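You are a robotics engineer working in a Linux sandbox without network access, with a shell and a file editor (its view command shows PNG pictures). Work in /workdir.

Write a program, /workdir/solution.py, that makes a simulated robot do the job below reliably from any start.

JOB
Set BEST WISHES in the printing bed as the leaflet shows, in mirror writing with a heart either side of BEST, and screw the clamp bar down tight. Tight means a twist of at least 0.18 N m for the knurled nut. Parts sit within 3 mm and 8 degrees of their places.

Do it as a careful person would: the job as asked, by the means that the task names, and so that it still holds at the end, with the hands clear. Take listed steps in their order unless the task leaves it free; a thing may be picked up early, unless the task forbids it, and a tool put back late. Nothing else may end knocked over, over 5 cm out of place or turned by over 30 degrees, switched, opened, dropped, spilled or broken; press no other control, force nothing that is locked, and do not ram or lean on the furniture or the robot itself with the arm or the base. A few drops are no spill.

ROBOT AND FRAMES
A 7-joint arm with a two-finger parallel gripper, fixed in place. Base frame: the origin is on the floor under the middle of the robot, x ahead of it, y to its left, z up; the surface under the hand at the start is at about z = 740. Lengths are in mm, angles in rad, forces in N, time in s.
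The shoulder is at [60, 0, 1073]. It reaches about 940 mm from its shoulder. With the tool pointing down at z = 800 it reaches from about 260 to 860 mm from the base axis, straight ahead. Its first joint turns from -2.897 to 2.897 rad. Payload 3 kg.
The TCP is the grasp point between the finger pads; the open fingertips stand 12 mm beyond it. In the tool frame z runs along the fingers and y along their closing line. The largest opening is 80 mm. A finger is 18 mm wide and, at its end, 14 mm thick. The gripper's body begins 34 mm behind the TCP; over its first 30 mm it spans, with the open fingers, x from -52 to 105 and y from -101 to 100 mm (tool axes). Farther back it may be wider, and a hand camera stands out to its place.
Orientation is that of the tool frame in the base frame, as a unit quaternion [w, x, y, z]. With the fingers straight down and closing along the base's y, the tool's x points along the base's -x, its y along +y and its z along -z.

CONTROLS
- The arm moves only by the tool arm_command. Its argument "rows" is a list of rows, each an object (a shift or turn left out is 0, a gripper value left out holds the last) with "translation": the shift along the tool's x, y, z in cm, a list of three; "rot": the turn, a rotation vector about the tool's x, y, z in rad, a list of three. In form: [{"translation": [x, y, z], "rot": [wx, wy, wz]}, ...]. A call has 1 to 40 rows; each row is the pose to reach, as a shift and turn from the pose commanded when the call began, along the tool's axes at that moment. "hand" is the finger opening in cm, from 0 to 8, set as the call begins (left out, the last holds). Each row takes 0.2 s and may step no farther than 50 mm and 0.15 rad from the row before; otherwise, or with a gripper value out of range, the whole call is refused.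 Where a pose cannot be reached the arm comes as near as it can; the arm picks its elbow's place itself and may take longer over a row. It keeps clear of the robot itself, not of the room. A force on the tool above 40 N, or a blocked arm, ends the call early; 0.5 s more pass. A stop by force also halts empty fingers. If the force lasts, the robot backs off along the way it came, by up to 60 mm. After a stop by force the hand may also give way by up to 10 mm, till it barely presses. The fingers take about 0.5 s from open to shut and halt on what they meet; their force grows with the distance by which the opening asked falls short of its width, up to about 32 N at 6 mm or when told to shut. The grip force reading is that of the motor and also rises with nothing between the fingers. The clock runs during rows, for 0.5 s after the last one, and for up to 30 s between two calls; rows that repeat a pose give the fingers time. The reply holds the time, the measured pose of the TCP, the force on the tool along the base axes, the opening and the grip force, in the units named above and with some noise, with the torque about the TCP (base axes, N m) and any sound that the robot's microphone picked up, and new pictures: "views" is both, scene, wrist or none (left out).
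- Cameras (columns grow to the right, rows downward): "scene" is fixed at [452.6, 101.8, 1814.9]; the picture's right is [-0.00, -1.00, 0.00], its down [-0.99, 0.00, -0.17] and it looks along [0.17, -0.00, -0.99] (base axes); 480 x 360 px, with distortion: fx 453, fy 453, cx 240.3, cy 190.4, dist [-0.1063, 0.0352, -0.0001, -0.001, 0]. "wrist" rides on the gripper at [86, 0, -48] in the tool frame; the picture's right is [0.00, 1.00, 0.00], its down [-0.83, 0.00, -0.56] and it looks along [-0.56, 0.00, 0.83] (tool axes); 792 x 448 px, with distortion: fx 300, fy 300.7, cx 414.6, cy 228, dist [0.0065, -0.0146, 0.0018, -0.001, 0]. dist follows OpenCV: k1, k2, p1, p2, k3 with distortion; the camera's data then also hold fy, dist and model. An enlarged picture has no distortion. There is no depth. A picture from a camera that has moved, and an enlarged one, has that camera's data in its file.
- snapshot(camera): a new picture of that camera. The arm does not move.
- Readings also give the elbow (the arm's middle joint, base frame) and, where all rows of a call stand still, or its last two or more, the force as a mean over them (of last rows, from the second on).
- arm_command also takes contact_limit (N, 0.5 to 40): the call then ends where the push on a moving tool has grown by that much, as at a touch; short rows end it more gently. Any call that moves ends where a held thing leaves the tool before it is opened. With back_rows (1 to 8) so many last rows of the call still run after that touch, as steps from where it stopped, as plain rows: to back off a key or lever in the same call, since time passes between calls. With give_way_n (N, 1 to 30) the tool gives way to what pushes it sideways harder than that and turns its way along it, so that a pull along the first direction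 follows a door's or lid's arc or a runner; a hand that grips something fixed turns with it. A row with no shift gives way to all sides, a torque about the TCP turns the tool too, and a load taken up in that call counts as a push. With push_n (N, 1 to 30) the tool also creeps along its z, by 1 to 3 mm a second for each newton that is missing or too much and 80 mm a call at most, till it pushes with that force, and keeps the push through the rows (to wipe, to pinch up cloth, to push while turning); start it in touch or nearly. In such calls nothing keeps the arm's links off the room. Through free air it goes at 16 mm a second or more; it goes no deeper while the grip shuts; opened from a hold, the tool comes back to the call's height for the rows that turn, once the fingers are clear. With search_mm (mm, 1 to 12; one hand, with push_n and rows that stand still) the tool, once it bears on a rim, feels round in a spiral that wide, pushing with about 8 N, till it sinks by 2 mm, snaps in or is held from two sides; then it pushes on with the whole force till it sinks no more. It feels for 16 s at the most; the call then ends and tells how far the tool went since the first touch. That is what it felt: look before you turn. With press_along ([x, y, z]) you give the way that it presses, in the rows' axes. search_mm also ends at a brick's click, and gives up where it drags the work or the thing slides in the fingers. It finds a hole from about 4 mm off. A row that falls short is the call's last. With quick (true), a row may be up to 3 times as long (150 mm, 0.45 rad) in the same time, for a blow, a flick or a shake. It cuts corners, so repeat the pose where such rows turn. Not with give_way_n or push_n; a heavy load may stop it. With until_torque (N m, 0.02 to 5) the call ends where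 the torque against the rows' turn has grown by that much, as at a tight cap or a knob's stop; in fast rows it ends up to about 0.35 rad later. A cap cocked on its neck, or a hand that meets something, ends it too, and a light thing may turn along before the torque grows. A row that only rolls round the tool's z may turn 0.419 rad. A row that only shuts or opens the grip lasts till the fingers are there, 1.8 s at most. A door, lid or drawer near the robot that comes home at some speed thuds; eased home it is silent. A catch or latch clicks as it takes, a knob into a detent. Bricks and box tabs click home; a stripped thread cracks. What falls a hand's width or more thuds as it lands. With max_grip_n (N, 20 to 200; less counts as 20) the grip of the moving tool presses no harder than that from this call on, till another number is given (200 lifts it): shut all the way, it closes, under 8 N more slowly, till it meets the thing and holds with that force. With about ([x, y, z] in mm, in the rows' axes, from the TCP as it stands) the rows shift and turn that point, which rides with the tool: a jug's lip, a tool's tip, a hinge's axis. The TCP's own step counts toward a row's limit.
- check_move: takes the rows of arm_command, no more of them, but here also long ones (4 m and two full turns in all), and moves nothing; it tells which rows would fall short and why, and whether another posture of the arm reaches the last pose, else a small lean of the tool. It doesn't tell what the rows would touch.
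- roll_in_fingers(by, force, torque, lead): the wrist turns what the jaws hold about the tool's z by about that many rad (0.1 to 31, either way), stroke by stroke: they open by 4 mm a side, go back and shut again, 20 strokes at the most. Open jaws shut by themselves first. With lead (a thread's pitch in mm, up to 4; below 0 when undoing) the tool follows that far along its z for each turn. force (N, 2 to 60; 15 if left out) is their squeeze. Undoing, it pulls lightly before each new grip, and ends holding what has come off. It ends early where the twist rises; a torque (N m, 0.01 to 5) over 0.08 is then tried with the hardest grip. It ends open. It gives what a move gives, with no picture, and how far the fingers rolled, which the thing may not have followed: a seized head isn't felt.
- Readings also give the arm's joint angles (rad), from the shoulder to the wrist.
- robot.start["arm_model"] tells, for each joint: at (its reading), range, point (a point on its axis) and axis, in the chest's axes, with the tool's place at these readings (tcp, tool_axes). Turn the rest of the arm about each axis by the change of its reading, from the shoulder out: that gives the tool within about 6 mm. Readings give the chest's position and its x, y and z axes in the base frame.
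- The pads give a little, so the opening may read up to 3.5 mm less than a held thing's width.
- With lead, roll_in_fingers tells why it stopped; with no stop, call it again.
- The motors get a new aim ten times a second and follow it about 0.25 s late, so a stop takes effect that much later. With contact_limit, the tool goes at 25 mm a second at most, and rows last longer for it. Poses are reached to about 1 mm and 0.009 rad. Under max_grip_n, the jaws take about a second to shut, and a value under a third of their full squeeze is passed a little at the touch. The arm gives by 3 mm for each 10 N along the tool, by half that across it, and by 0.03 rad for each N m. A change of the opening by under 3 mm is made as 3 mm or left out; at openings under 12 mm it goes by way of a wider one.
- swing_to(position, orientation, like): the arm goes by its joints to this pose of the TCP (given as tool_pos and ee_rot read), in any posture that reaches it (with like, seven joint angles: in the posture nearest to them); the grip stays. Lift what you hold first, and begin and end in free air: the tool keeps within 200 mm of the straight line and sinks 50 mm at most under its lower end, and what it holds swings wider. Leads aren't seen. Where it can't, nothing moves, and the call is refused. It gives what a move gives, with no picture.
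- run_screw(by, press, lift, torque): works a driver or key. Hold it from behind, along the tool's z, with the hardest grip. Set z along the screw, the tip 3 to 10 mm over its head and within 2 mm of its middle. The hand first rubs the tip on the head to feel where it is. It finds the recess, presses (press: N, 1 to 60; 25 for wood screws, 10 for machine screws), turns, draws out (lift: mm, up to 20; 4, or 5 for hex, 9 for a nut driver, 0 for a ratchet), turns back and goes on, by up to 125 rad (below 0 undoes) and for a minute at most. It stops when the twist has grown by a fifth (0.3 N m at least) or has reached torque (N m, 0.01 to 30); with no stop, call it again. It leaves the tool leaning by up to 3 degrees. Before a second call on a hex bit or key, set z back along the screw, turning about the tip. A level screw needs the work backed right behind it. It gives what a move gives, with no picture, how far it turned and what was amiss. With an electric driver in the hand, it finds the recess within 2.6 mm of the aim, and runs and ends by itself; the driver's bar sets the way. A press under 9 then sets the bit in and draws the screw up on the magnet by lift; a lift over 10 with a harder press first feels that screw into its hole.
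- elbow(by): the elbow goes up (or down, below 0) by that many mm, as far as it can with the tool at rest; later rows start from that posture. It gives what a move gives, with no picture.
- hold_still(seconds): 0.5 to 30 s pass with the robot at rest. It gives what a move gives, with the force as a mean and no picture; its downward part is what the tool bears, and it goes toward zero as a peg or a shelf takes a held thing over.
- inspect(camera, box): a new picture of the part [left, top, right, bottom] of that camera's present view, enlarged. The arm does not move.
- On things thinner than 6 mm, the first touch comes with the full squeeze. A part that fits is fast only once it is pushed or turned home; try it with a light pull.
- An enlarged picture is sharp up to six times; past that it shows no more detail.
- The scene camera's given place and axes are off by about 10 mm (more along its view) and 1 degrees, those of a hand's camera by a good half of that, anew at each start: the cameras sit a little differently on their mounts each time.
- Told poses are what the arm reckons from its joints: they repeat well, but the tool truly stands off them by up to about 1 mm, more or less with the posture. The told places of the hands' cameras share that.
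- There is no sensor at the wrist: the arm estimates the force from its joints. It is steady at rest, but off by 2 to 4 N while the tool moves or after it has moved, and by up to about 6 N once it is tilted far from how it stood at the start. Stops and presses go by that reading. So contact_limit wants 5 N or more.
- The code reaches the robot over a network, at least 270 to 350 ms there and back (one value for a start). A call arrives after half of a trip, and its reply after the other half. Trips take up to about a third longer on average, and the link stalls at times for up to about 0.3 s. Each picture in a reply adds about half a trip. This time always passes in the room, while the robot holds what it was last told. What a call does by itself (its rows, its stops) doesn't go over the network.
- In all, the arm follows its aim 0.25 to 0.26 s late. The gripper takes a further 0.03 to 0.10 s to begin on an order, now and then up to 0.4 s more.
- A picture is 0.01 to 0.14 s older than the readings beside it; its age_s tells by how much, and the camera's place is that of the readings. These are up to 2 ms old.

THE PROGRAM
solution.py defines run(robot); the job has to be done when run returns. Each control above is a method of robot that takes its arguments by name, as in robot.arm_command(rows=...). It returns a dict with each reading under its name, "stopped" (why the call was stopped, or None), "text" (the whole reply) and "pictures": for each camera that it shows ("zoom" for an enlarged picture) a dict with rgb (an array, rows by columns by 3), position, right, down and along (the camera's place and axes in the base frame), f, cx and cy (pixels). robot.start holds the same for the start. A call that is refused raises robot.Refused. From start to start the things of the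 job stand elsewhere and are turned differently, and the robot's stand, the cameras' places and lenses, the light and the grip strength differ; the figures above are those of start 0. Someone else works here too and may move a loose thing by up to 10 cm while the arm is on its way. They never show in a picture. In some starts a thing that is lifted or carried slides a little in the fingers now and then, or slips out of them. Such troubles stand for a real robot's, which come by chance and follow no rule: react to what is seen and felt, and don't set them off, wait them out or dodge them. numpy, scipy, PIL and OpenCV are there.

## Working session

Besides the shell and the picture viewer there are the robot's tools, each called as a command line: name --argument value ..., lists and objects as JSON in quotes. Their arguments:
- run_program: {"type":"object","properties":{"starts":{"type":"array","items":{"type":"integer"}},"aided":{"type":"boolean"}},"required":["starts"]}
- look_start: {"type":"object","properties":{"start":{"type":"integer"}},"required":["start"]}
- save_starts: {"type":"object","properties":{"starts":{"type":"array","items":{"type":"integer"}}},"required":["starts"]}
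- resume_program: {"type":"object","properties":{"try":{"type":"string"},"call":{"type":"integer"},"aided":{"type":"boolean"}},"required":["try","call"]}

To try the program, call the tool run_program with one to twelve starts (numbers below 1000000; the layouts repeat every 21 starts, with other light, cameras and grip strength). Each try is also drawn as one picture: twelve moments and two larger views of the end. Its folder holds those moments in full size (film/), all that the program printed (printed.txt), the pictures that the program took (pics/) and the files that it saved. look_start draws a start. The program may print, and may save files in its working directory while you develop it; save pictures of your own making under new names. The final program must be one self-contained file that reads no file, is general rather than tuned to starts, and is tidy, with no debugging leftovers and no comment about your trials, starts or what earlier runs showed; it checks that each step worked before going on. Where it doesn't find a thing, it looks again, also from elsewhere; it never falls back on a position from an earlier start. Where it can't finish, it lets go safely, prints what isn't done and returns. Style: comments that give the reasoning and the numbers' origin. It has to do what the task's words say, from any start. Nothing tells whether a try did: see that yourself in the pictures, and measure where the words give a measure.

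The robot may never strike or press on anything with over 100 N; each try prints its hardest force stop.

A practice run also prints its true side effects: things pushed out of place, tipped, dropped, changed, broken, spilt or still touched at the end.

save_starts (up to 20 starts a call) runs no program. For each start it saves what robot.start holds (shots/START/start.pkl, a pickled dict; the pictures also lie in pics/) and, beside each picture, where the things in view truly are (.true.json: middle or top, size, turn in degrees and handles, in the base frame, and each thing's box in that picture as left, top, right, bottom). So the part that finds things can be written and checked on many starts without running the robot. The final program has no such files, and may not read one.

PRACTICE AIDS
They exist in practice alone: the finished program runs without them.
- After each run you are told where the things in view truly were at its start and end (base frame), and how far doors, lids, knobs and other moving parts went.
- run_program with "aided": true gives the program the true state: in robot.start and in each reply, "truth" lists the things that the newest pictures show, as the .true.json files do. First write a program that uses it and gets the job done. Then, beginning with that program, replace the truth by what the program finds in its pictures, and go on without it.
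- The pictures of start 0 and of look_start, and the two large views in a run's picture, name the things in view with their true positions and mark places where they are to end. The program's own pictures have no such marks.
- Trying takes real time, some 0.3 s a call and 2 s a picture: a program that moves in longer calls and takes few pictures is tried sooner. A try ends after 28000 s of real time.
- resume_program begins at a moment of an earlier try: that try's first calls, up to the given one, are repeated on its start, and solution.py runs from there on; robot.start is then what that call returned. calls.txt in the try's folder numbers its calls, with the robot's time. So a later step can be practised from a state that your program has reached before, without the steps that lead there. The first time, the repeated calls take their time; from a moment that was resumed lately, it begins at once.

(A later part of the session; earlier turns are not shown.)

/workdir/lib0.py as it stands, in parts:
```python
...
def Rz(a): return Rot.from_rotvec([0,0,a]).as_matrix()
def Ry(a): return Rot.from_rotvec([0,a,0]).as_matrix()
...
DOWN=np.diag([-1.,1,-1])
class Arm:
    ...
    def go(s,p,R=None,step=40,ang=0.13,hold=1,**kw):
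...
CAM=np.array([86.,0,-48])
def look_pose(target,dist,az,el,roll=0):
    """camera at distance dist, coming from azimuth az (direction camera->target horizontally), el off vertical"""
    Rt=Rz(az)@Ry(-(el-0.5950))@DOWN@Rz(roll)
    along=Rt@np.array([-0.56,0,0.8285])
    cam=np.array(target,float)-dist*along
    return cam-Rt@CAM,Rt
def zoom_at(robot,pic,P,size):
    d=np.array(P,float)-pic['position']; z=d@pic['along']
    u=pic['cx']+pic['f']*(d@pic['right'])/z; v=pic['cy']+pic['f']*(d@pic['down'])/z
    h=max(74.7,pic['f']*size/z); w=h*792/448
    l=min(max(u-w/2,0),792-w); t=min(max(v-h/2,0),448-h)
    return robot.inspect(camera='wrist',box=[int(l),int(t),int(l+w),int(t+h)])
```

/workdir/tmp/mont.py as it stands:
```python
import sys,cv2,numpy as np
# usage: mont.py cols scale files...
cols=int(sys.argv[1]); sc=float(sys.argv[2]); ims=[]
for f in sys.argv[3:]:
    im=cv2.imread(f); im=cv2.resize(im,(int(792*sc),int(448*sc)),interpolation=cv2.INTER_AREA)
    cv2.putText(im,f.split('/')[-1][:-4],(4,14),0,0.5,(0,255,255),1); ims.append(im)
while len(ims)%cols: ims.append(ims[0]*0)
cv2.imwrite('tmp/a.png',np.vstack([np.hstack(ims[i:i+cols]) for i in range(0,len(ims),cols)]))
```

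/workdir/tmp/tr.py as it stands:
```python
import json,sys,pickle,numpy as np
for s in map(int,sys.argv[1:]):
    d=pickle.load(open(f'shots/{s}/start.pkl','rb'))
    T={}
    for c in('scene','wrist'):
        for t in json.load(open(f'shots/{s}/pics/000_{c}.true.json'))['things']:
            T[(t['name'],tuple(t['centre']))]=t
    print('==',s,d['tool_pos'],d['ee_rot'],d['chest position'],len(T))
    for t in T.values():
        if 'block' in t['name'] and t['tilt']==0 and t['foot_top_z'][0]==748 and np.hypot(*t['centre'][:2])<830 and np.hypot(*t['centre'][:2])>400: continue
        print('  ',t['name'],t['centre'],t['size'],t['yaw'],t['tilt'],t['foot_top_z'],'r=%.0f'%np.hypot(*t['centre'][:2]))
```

View /workdir/tmp/b.png

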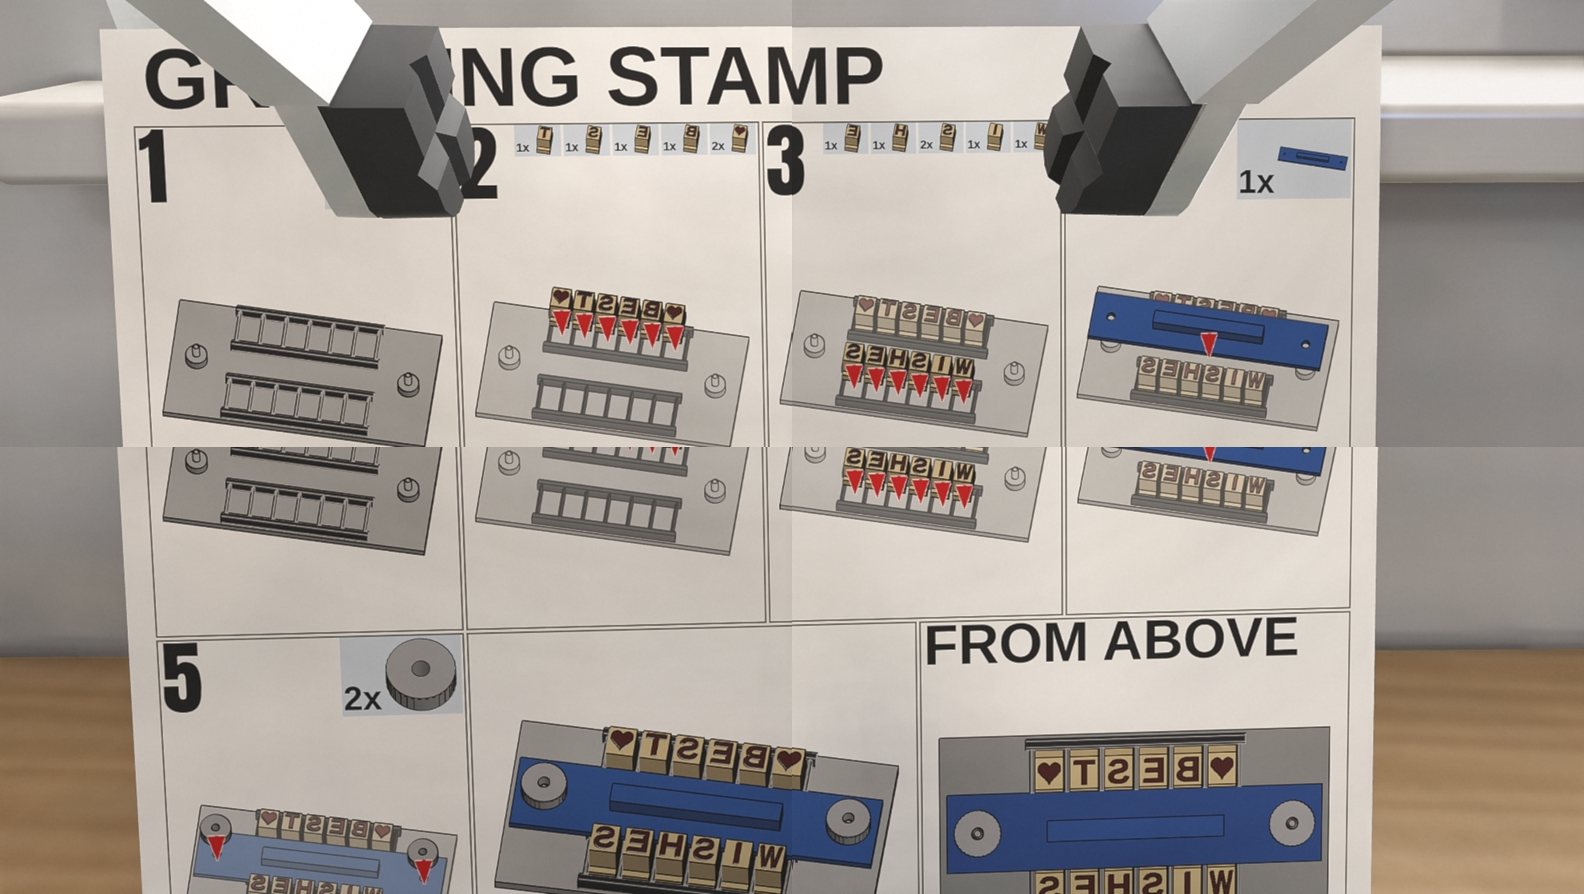

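View /workdir/tmp/a.png

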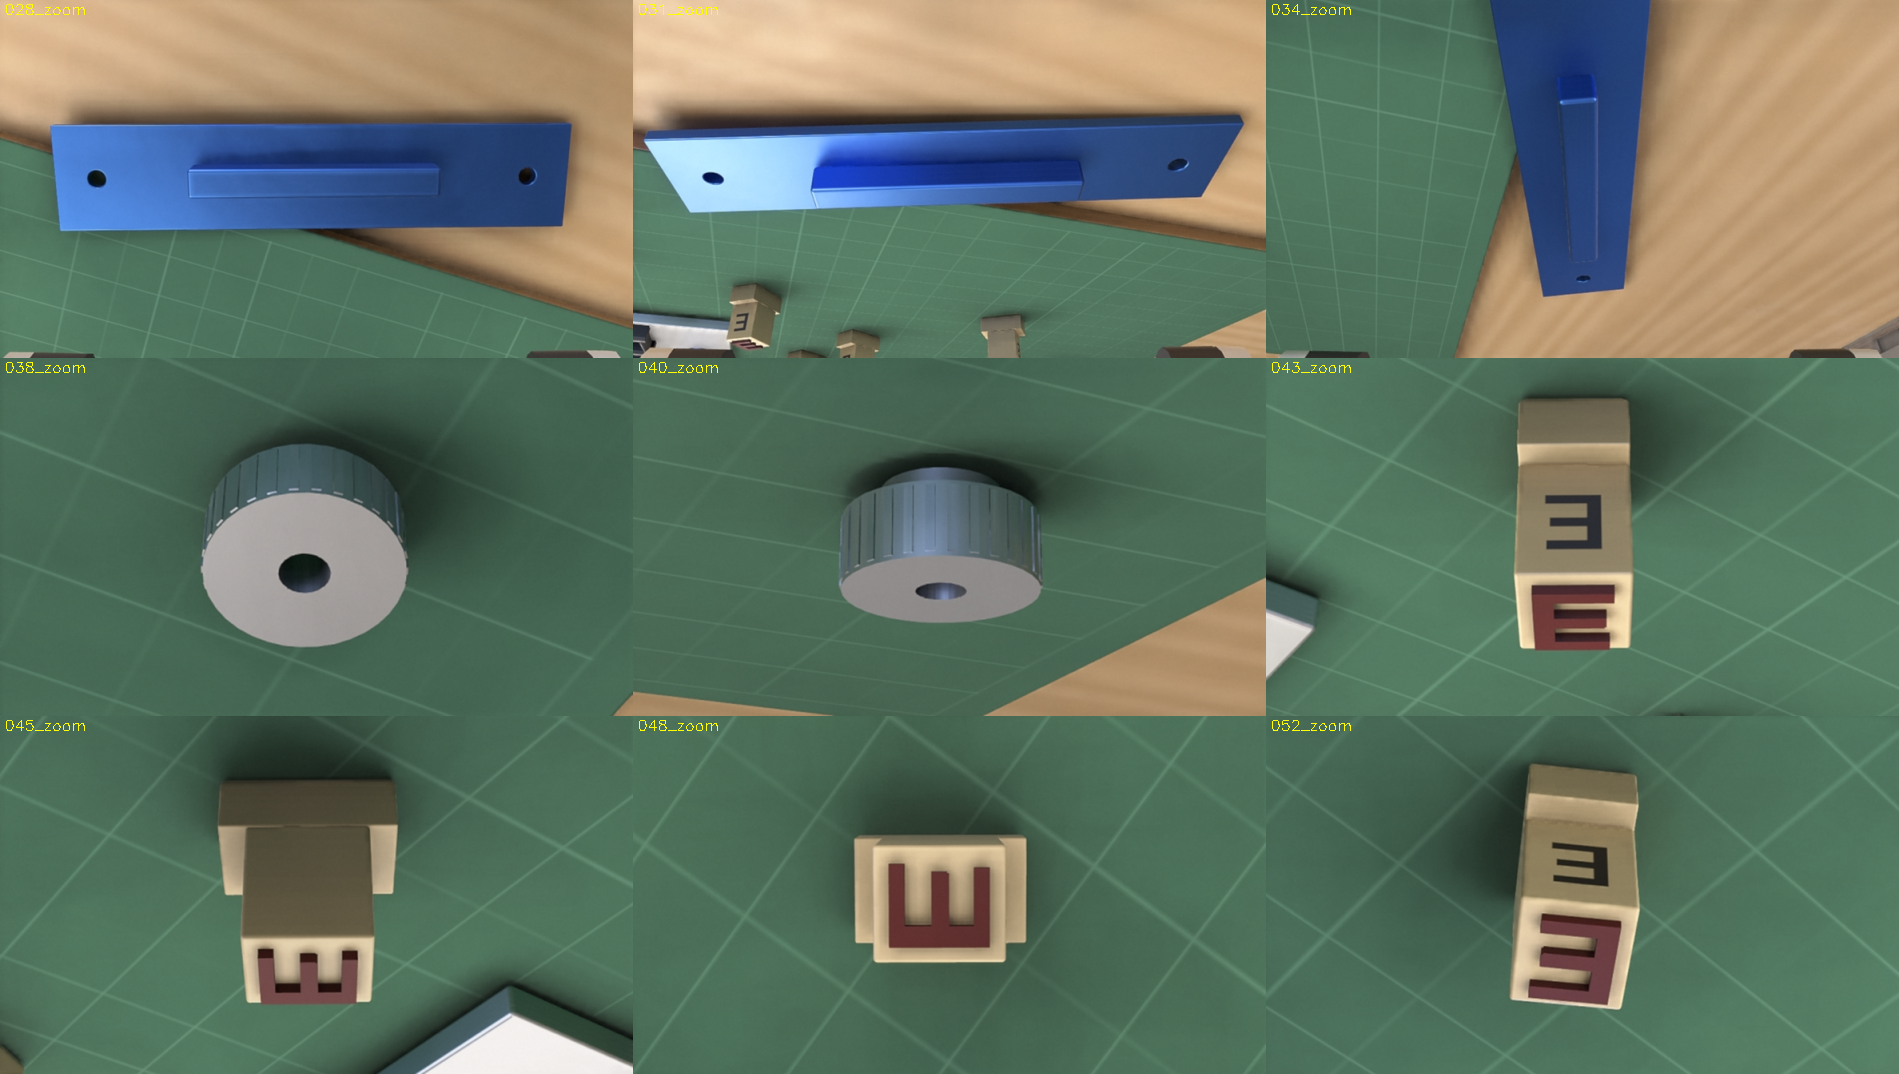

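```bash
cd /workdir
cat lib0.py > solution.py; cat >> solution.py <<'E'
def run(robot):
    a=Arm(robot)
    def shot(T,dist,az,el,size,more=()):
        p,R=look_pose(T,dist,az,el)
        r=a.go(p,R,views='wrist'); 
        zoom_at(robot,r['pictures']['wrist'],T,size)
        for t in more: zoom_at(robot,r['pictures']['wrist'],t,size)
    a.go([600,110,1000],DOWN)
    shot([748,35,758],170,1.5,1.15,30,[[776,6,765]])
    shot([748,35,758],150,0.7,0.8,30,[[776,6,765]])
    shot([748,35,758],150,0.,0.1,30,[[776,6,765],[748,98,758]])
    shot([748,35,758],170,0.,1.15,30,[[776,6,765]])
    a.go([650,110,930],DOWN)
    T=[t for t in robot.start['truth'] if 'block' in t['name']]
    print(T)
    a.go([650,110,930],DOWN,views='scene')
    for c in [(806,-90),(817,-42),(848,-248),(763,-269),(750,-180),(680,-115),(607,55),(587,131),(647,124),(659,373),(724,291),(786,263),(812,350),(855,353)]:
        az=np.arctan2(c[1],c[0])
        R=Rz(az)@Ry(-0.0)@DOWN
        r=np.hypot(*c)
        cam=np.array([c[0],c[1],920.])-np.array([np.cos(az),np.sin(az),0])*max(15,r-760)
        rep=a.go(cam-R@CAM,R,views='wrist')
        zoom_at(robot,rep['pictures']['wrist'],[c[0],c[1],775],50)
E
```

```text
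(no output)
```

run_program --starts '[0]' --aided true

```text
start 0: the program ran to its end; ended at 59 s after 44 calls; force stops 0; side effects: none; picture: runs/007_start0/film.png
truly, at the start (base frame, mm): printing bed middle [776.0, 98.0, 763.0], turned -88.0 degrees; heart block middle [806.0, -90.0, 764.0], turned 126.0 degrees; letter b block middle [659.0, 373.0, 764.0], turned -144.0 degrees; letter e block middle [662.0, 219.0, 764.0], turned -52.0 degrees; letter s block middle [587.0, 131.0, 764.0], turned -144.0 degrees; letter t block middle [848.0, -248.0, 764.0], turned 21.0 degrees; heart block middle [786.0, 263.0, 764.0], turned 145.0 degrees; letter w block middle [647.0, 124.0, 764.0], turned 59.0 degrees; letter i block middle [855.0, 353.0, 764.0], turned 42.0 degrees; letter s block middle [817.0, -42.0, 764.0], turned -81.0 degrees; letter h block middle [763.0, -269.0, 764.0], turned -110.0 degrees; letter e block middle [724.0, 291.0, 764.0], turned 150.0 degrees; letter s block middle [607.0, 55.0, 764.0], turned -70.0 degrees; clamp bar middle [503.0, 280.0, 754.0], turned -70.0 degrees; knurled nut middle [745.0, 468.0, 755.0], turned 46.0 degrees; knurled nut middle [825.0, -140.0, 755.0], turned 35.0 degrees
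truly, at the end (base frame, mm): printing bed middle [776.0, 98.0, 763.0], turned -88.0 degrees; heart block middle [806.0, -90.0, 764.0], turned 126.0 degrees; letter b block middle [659.0, 373.0, 764.0], turned -144.0 degrees; letter e block middle [662.0, 219.0, 764.0], turned -52.0 degrees; letter s block middle [587.0, 131.0, 764.0], turned -144.0 degrees; letter t block middle [848.0, -248.0, 764.0], turned 21.0 degrees; heart block middle [786.0, 263.0, 764.0], turned 145.0 degrees; letter w block middle [647.0, 124.0, 764.0], turned 59.0 degrees; letter i block middle [855.0, 353.0, 764.0], turned 42.0 degrees; letter s block middle [817.0, -42.0, 764.0], turned -81.0 degrees; letter h block middle [763.0, -269.0, 764.0], turned -110.0 degrees; letter e block middle [724.0, 291.0, 764.0], turned 150.0 degrees; letter s block middle [607.0, 55.0, 764.0], turned -70.0 degrees; clamp bar middle [503.0, 280.0, 754.0], turned -70.0 degrees; knurled nut middle [745.0, 468.0, 755.0], turned 46.0 degrees; knurled nut middle [825.0, -140.0, 755.0], turned 35.0 degrees
0], 'yaw': 150.0, 'tilt': 0, 'foot_top_z': [748.0, 780.0]}, {'name': 'letter s block', 'centre': [607.0, 55.0, 764.0], 'size': [16.0, 26.0, 32.0], 'yaw': -70.0, 'tilt': 0, 'foot_top_z': [748.0, 780.0]}]
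go [650 110 930] err [-0.5 -1.5  0.9] [0.004 0.006 0.   ] None F [-1.2, -0.6, -0.1] gap 80.1 q [0.738, 0.387, -0.586, 2.007, 0.291, 0.833, -0.012]
go [840.8 -93.9 872. ] err [-0.2 -0.5 -1.3] [0.006 0.006 0.003] None F [-3.0, -2.0, 0.4] gap 80.1 q [0.126, 1.108, -0.483, 0.923, 0.466, 1.208, -0.176]
go [844.9 -43.4 872. ] err [-0.1 -1.  -1.3] [0.008 0.006 0.001] None F [-2.0, -0.5, 0.3] gap 80.1 q [0.18, 1.101, -0.463, 0.927, 0.447, 1.203, -0.164]
go [ 812.  -237.5  872. ] err [ 0.2 -0.9 -2.5] [ 0.001  0.004 -0.   ] None F [-0.9, 0.4, -0.8] gap 80.1 q [-0.049, 1.134, -0.524, 0.892, 0.504, 1.223, -0.192]
go [ 797.9 -281.3  872. ] err [-0.4 -1.1 -2.3] [0.007 0.003 0.001] None F [-1.3, -1.0, 0.1] gap 80.1 q [-0.112, 1.14, -0.524, 0.88, 0.508, 1.23, -0.197]
go [ 819.  -196.6  872. ] err [ 0.4 -0.5 -1.9] [0.006 0.003 0.001] None F [-1.5, -0.2, 0.4] gap 80.1 q [0.002, 1.1, -0.492, 0.946, 0.475, 1.197, -0.192]
go [ 750.  -126.8  872. ] err [ 0.1 -0.5 -1.5] [ 0.006 -0.001 -0.003] None F [-2.4, -0.7, -1.3] gap 80.1 q [0.262, 0.792, -0.555, 1.55, 0.487, 0.941, -0.283]
go [677.7  61.4 872. ] err [-0.6 -0.8  0.7] [ 0.004 -0.002 -0.004] None F [-1.6, -0.9, -0.1] gap 80.1 q [0.593, 0.546, -0.524, 1.939, 0.393, 0.757, -0.246]
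go [656.3 146.5 872. ] err [-0.9 -1.   0.6] [ 0.006 -0.001  0.001] None F [-1.2, 0.4, -0.9] gap 80.1 q [0.714, 0.52, -0.497, 1.969, 0.367, 0.738, -0.222]
go [716.7 137.4 872. ] err [-0.  -1.3  0.2] [ 0.004  0.004 -0.003] None F [-2.8, -0.7, 0.0] gap 80.1 q [0.613, 0.672, -0.469, 1.71, 0.387, 0.857, -0.215]
go [720.8 408.  872. ] err [-1.4 -0.8  1.8] [0.003 0.005 0.001] None F [-2.8, -0.4, 0.9] gap 80.1 q [0.745, 1.004, -0.328, 1.059, 0.312, 1.124, -0.093]
go [785.  315.5 872. ] err [-0.8 -1.3  1.4] [0.006 0.003 0.002] None F [-2.3, 0.0, -0.8] gap 80.1 q [0.581, 1.089, -0.339, 0.906, 0.328, 1.19, -0.089]
go [802.3 268.4 872. ] err [-0.1 -1.   1.3] [0.006 0.001 0.   ] None F [-2.9, 0.3, -0.1] gap 80.1 q [0.522, 1.086, -0.346, 0.915, 0.333, 1.187, -0.096]
go [776.9 334.9 872. ] err [-1.2 -0.9  1. ] [0.004 0.003 0.002] None F [-1.6, 0.3, 0.8] gap 80.1 q [0.597, 1.089, -0.316, 0.901, 0.305, 1.189, -0.079]
go [782.  322.9 872. ] err [-0.6 -1.4  1.7] [ 0.004  0.003 -0.003] None F [-1.9, 0.6, -0.2] gap 80.1 q [0.579, 1.087, -0.318, 0.904, 0.309, 1.189, -0.08]
```

```bash
cd /workdir; P=runs/007_start0/pics; python3 tmp/mont.py 3 0.75 $(ls $P/*zoom.png | head -9); cp tmp/a.png tmp/b.png; python3 tmp/mont.py 5 0.45 $(ls $P/*zoom.png | tail -14)
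```

```text
(no output)
```

View /workdir/tmp/b.png

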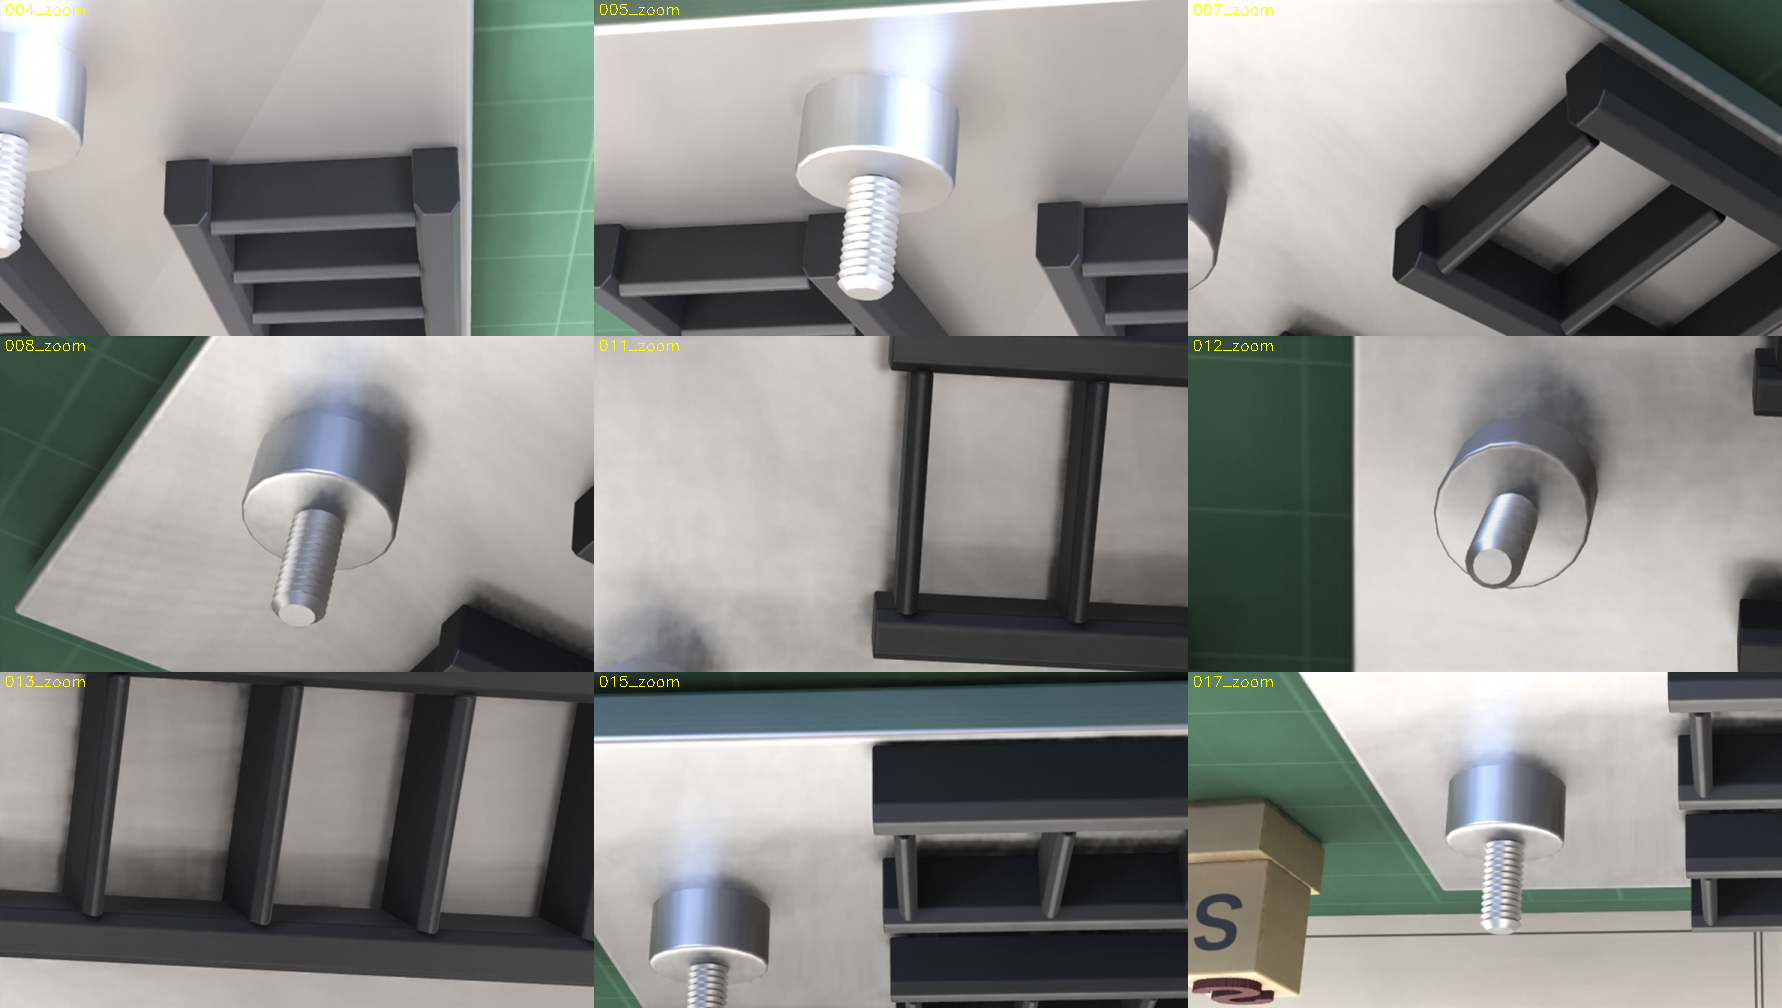

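View /workdir/tmp/a.png

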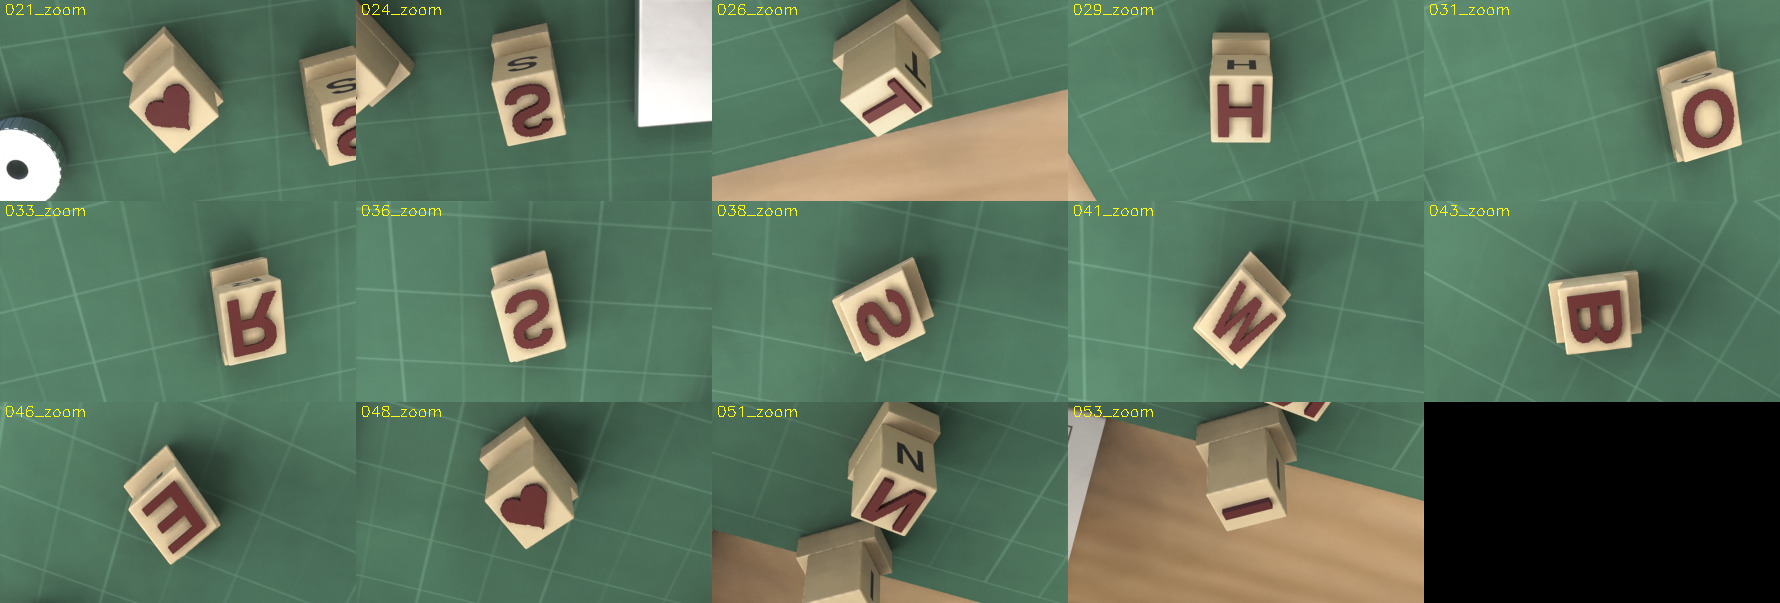

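```bash
cd /workdir; cat lib0.py > solution.py; cat >> solution.py <<'E'
def run(robot):
    a=Arm(robot)
    sc=robot.start['pictures']['scene']
    def zs(P,size):
        d=np.array(P,float)-sc['position']; z=d@sc['along']
        u=sc['cx']+sc['f']*(d@sc['right'])/z; v=sc['cy']+sc['f']*(d@sc['down'])/z
        h=max(60,sc['f']*size/z); w=h*4/3
        l=min(max(u-w/2,0),480-w); t=min(max(v-h/2,0),360-h)
        r=robot.inspect(camera='scene',box=[int(l),int(t),int(l+w),int(t+h)])
        print('POSE',a.last['tool_pos'],a.last['ee_rot'],r.get('truth'))
    zs([970,106,873],300)
    P=np.array([640,100,1150.])
    R=Ry(-np.pi/2)@DOWN
    a.go([600,100,1100],Ry(-0.8)@DOWN)
    for roll,hand in ((0,8),(-np.pi/2,8),(-np.pi,2)):
        a.go(P+[60,0,0],R@Rz(roll),hand=hand,views='wrist')
        zs(P+[-30,0,0],260)
        zs(P+[30,0,0],100)
E
```

```text
(no output)
```

run_program --starts '[0]' --aided true

```text
start 0: the program ran to its end; ended at 18 s after 11 calls; force stops 0; side effects: none; picture: runs/008_start0/film.png
truly, at the start (base frame, mm): printing bed middle [776.0, 98.0, 763.0], turned -88.0 degrees; heart block middle [806.0, -90.0, 764.0], turned 126.0 degrees; letter b block middle [659.0, 373.0, 764.0], turned -144.0 degrees; letter e block middle [662.0, 219.0, 764.0], turned -52.0 degrees; letter s block middle [587.0, 131.0, 764.0], turned -144.0 degrees; letter t block middle [848.0, -248.0, 764.0], turned 21.0 degrees; heart block middle [786.0, 263.0, 764.0], turned 145.0 degrees; letter w block middle [647.0, 124.0, 764.0], turned 59.0 degrees; letter i block middle [855.0, 353.0, 764.0], turned 42.0 degrees; letter s block middle [817.0, -42.0, 764.0], turned -81.0 degrees; letter h block middle [763.0, -269.0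, 764.0], turned -110.0 degrees; letter e block middle [724.0, 291.0, 764.0], turned 150.0 degrees; letter s block middle [607.0, 55.0, 764.0], turned -70.0 degrees; clamp bar middle [503.0, 280.0, 754.0], turned -70.0 degrees; knurled nut middle [745.0, 468.0, 755.0], turned 46.0 degrees; knurled nut middle [825.0, -140.0, 755.0], turned 35.0 degrees
truly, at the end (base frame, mm): printing bed middle [776.0, 98.0, 763.0], turned -88.0 degrees; heart block middle [806.0, -90.0, 764.0], turned 126.0 degrees; letter b block middle [659.0, 373.0, 764.0], turned -144.0 degrees; letter t block middle [848.0, -248.0, 764.0], turned 21.0 degrees; heart block middle [786.0, 263.0, 764.0], turned 145.0 degrees; letter i block middle [855.0, 353.0, 764.0], turned 42.0 degrees; letter s block middle [817.0, -42.0, 764.0], turned -81.0 degrees; letter h block middle [763.0, -269.0, 764.0], turned -110.0 degrees; letter e block middle [724.0, 291.0, 764.0], turned 150.0 degrees; clamp bar middle [503.0, 280.0, 754.0], turned -70.0 degrees; knurled nut middle [745.0, 468.0, 755.0], turned 46.0 degrees; knurled nut middle [825.0, -140.0, 755.0], turned 35.0 degrees; green project board middle [704.0, 97.0, 744.0], turned -88.0 degrees; greeting stamp leaflet middle [970.0, 106.0, 873.0], turned -88.0 degrees; letter r block middle [685.0, -93.0, 764.0], turned -88.0 degrees
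8.0, 762.0]}, {'name': 'knurled nut', 'centre': [825.0, -140.0, 755.0], 'size': [26.0, 26.0, 14.0], 'yaw': 35.0, 'tilt': 0, 'foot_top_z': [748.0, 762.0]}]
POSE [700.4, 99.7, 1148.8] [0.001, 0.707, -0.001, 0.707] [{'name': 'printing bed', 'centre': [776.0, 98.0, 763.0], 'size': [220.0, 108.0, 31.0], 'yaw': -88.0, 'tilt': 0, 'foot_top_z': [748.0, 779.0]}, {'name': 'heart block', 'centre': [806.0, -90.0, 764.0], 'size': [16.0, 26.0, 32.0], 'yaw': 126.0, 'tilt': 0, 'foot_top_z': [748.0, 780.0]}, {'name': 'letter b block', 'centre': [659.0, 373.0, 764.0], 'size': [16.0, 26.0, 32.0], 'yaw': -144.0, 'tilt': 0, 'foot_top_z': [748.0, 780.0]}, {'name': 'letter e block', 'centre': [662.0, 219.0, 764.0], 'size': [16.0, 26.0, 32.0], 'yaw': -52.0, 'tilt': 0, 'foot_top_z': [748.0, 780.0]}, {'name': 'letter s block', 'centre': [587.0, 131.0, 764.0], 'size': [16.0, 26.0, 32.0], 'yaw': -144.0, 'tilt': 0, 'foot_top_z': [748.0, 780.0]}, {'name': 'letter t block', 'centre': [848.0, -248.0, 764.0], 'size': [16.0, 26.0, 32.0], 'yaw': 21.0, 'tilt': 0, 'foot_top_z': [748.0, 780.0]}, {'name': 'heart block', 'centre': [786.0, 263.0, 764.0], 'size': [16.0, 26.0, 32.0], 'yaw': 145.0, 'tilt': 0, 'foot_top_z': [748.0, 780.0]}, {'name': 'letter w block', 'centre': [647.0, 124.0, 764.0], 'size': [16.0, 26.0, 32.0], 'yaw': 59.0, 'tilt': 0, 'foot_top_z': [748.0, 780.0]}, {'name': 'letter i block', 'centre': [855.0, 353.0, 764.0], 'size': [16.0, 26.0, 32.0], 'yaw': 42.0, 'tilt': 0, 'foot_top_z': [748.0, 780.0]}, {'name': 'letter s block', 'centre': [817.0, -42.0, 764.0], 'size': [16.0, 26.0, 32.0], 'yaw': -81.0, 'tilt': 0, 'foot_top_z': [748.0, 780.0]}, {'name': 'letter h block', 'centre': [763.0, -269.0, 764.0], 'size': [16.0, 26.0, 32.0], 'yaw': -110.0, 'tilt': 0, 'foot_top_z': [748.0, 780.0]}, {'name':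 'letter e block', 'centre': [724.0, 291.0, 764.0], 'size': [16.0, 26.0, 32.0], 'yaw': 150.0, 'tilt': 0, 'foot_top_z': [748.0, 780.0]}, {'name': 'letter s block', 'centre': [607.0, 55.0, 764.0], 'size': [16.0, 26.0, 32.0], 'yaw': -70.0, 'tilt': 0, 'foot_top_z': [748.0, 780.0]}, {'name': 'clamp bar', 'centre': [503.0, 280.0, 754.0], 'size': [212.0, 44.0, 17.0], 'yaw': -70.0, 'tilt': 6, 'foot_top_z': [740.0, 768.0]}, {'name': 'knurled nut', 'centre': [745.0, 468.0, 755.0], 'size': [26.0, 26.0, 14.0], 'yaw': 46.0, 'tilt': 0, 'foot_top_z': [748.0, 762.0]}, {'name': 'knurled nut', 'centre': [825.0, -140.0, 755.0], 'size': [26.0, 26.0, 14.0], 'yaw': 35.0, 'tilt': 0, 'foot_top_z': [748.0, 762.0]}]
```

```bash
cd /workdir; R=runs/008_start0; grep -o "{'name': '\(green\|greet\|letter r\|letter o\|letter n\)[^}]*}" $R/printed.txt | sort -u; grep -o "^POSE [^]]*][^]]*]" $R/printed.txt; python3 - <<'E'
import cv2,glob,numpy as np
fs=sorted(glob.glob('runs/008_start0/pics/*zoom.png'))[1:]
print(fs)
ims=[cv2.resize(cv2.imread(f),(600,450),interpolation=cv2.INTER_CUBIC) for f in fs]
cv2.imwrite('tmp/a.png',np.vstack([np.hstack(ims[0::2]),np.hstack(ims[1::2])]))
E
```

```text
POSE [437.8, 314.5, 1060.6] [0.0, 0.0, 1.0, 0.0]
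POSE [700.1, 100.0, 1148.8] [0.707, 0.002, 0.707, -0.001]
POSE [700.1, 100.0, 1148.8] [0.707, 0.002, 0.707, -0.001]
POSE [700.0, 99.6, 1149.0] [0.5, -0.5, 0.501, -0.499]
POSE [700.0, 99.6, 1149.0] [0.5, -0.5, 0.501, -0.499]
POSE [700.4, 99.7, 1148.8] [0.001, 0.707, -0.001, 0.707]
POSE [700.4, 99.7, 1148.8] [0.001, 0.707, -0.001, 0.707]
['runs/008_start0/pics/005_zoom.png', 'runs/008_start0/pics/006_zoom.png', 'runs/008_start0/pics/008_zoom.png', 'runs/008_start0/pics/010_zoom.png', 'runs/008_start0/pics/012_zoom.png', 'runs/008_start0/pics/013_zoom.png']
```

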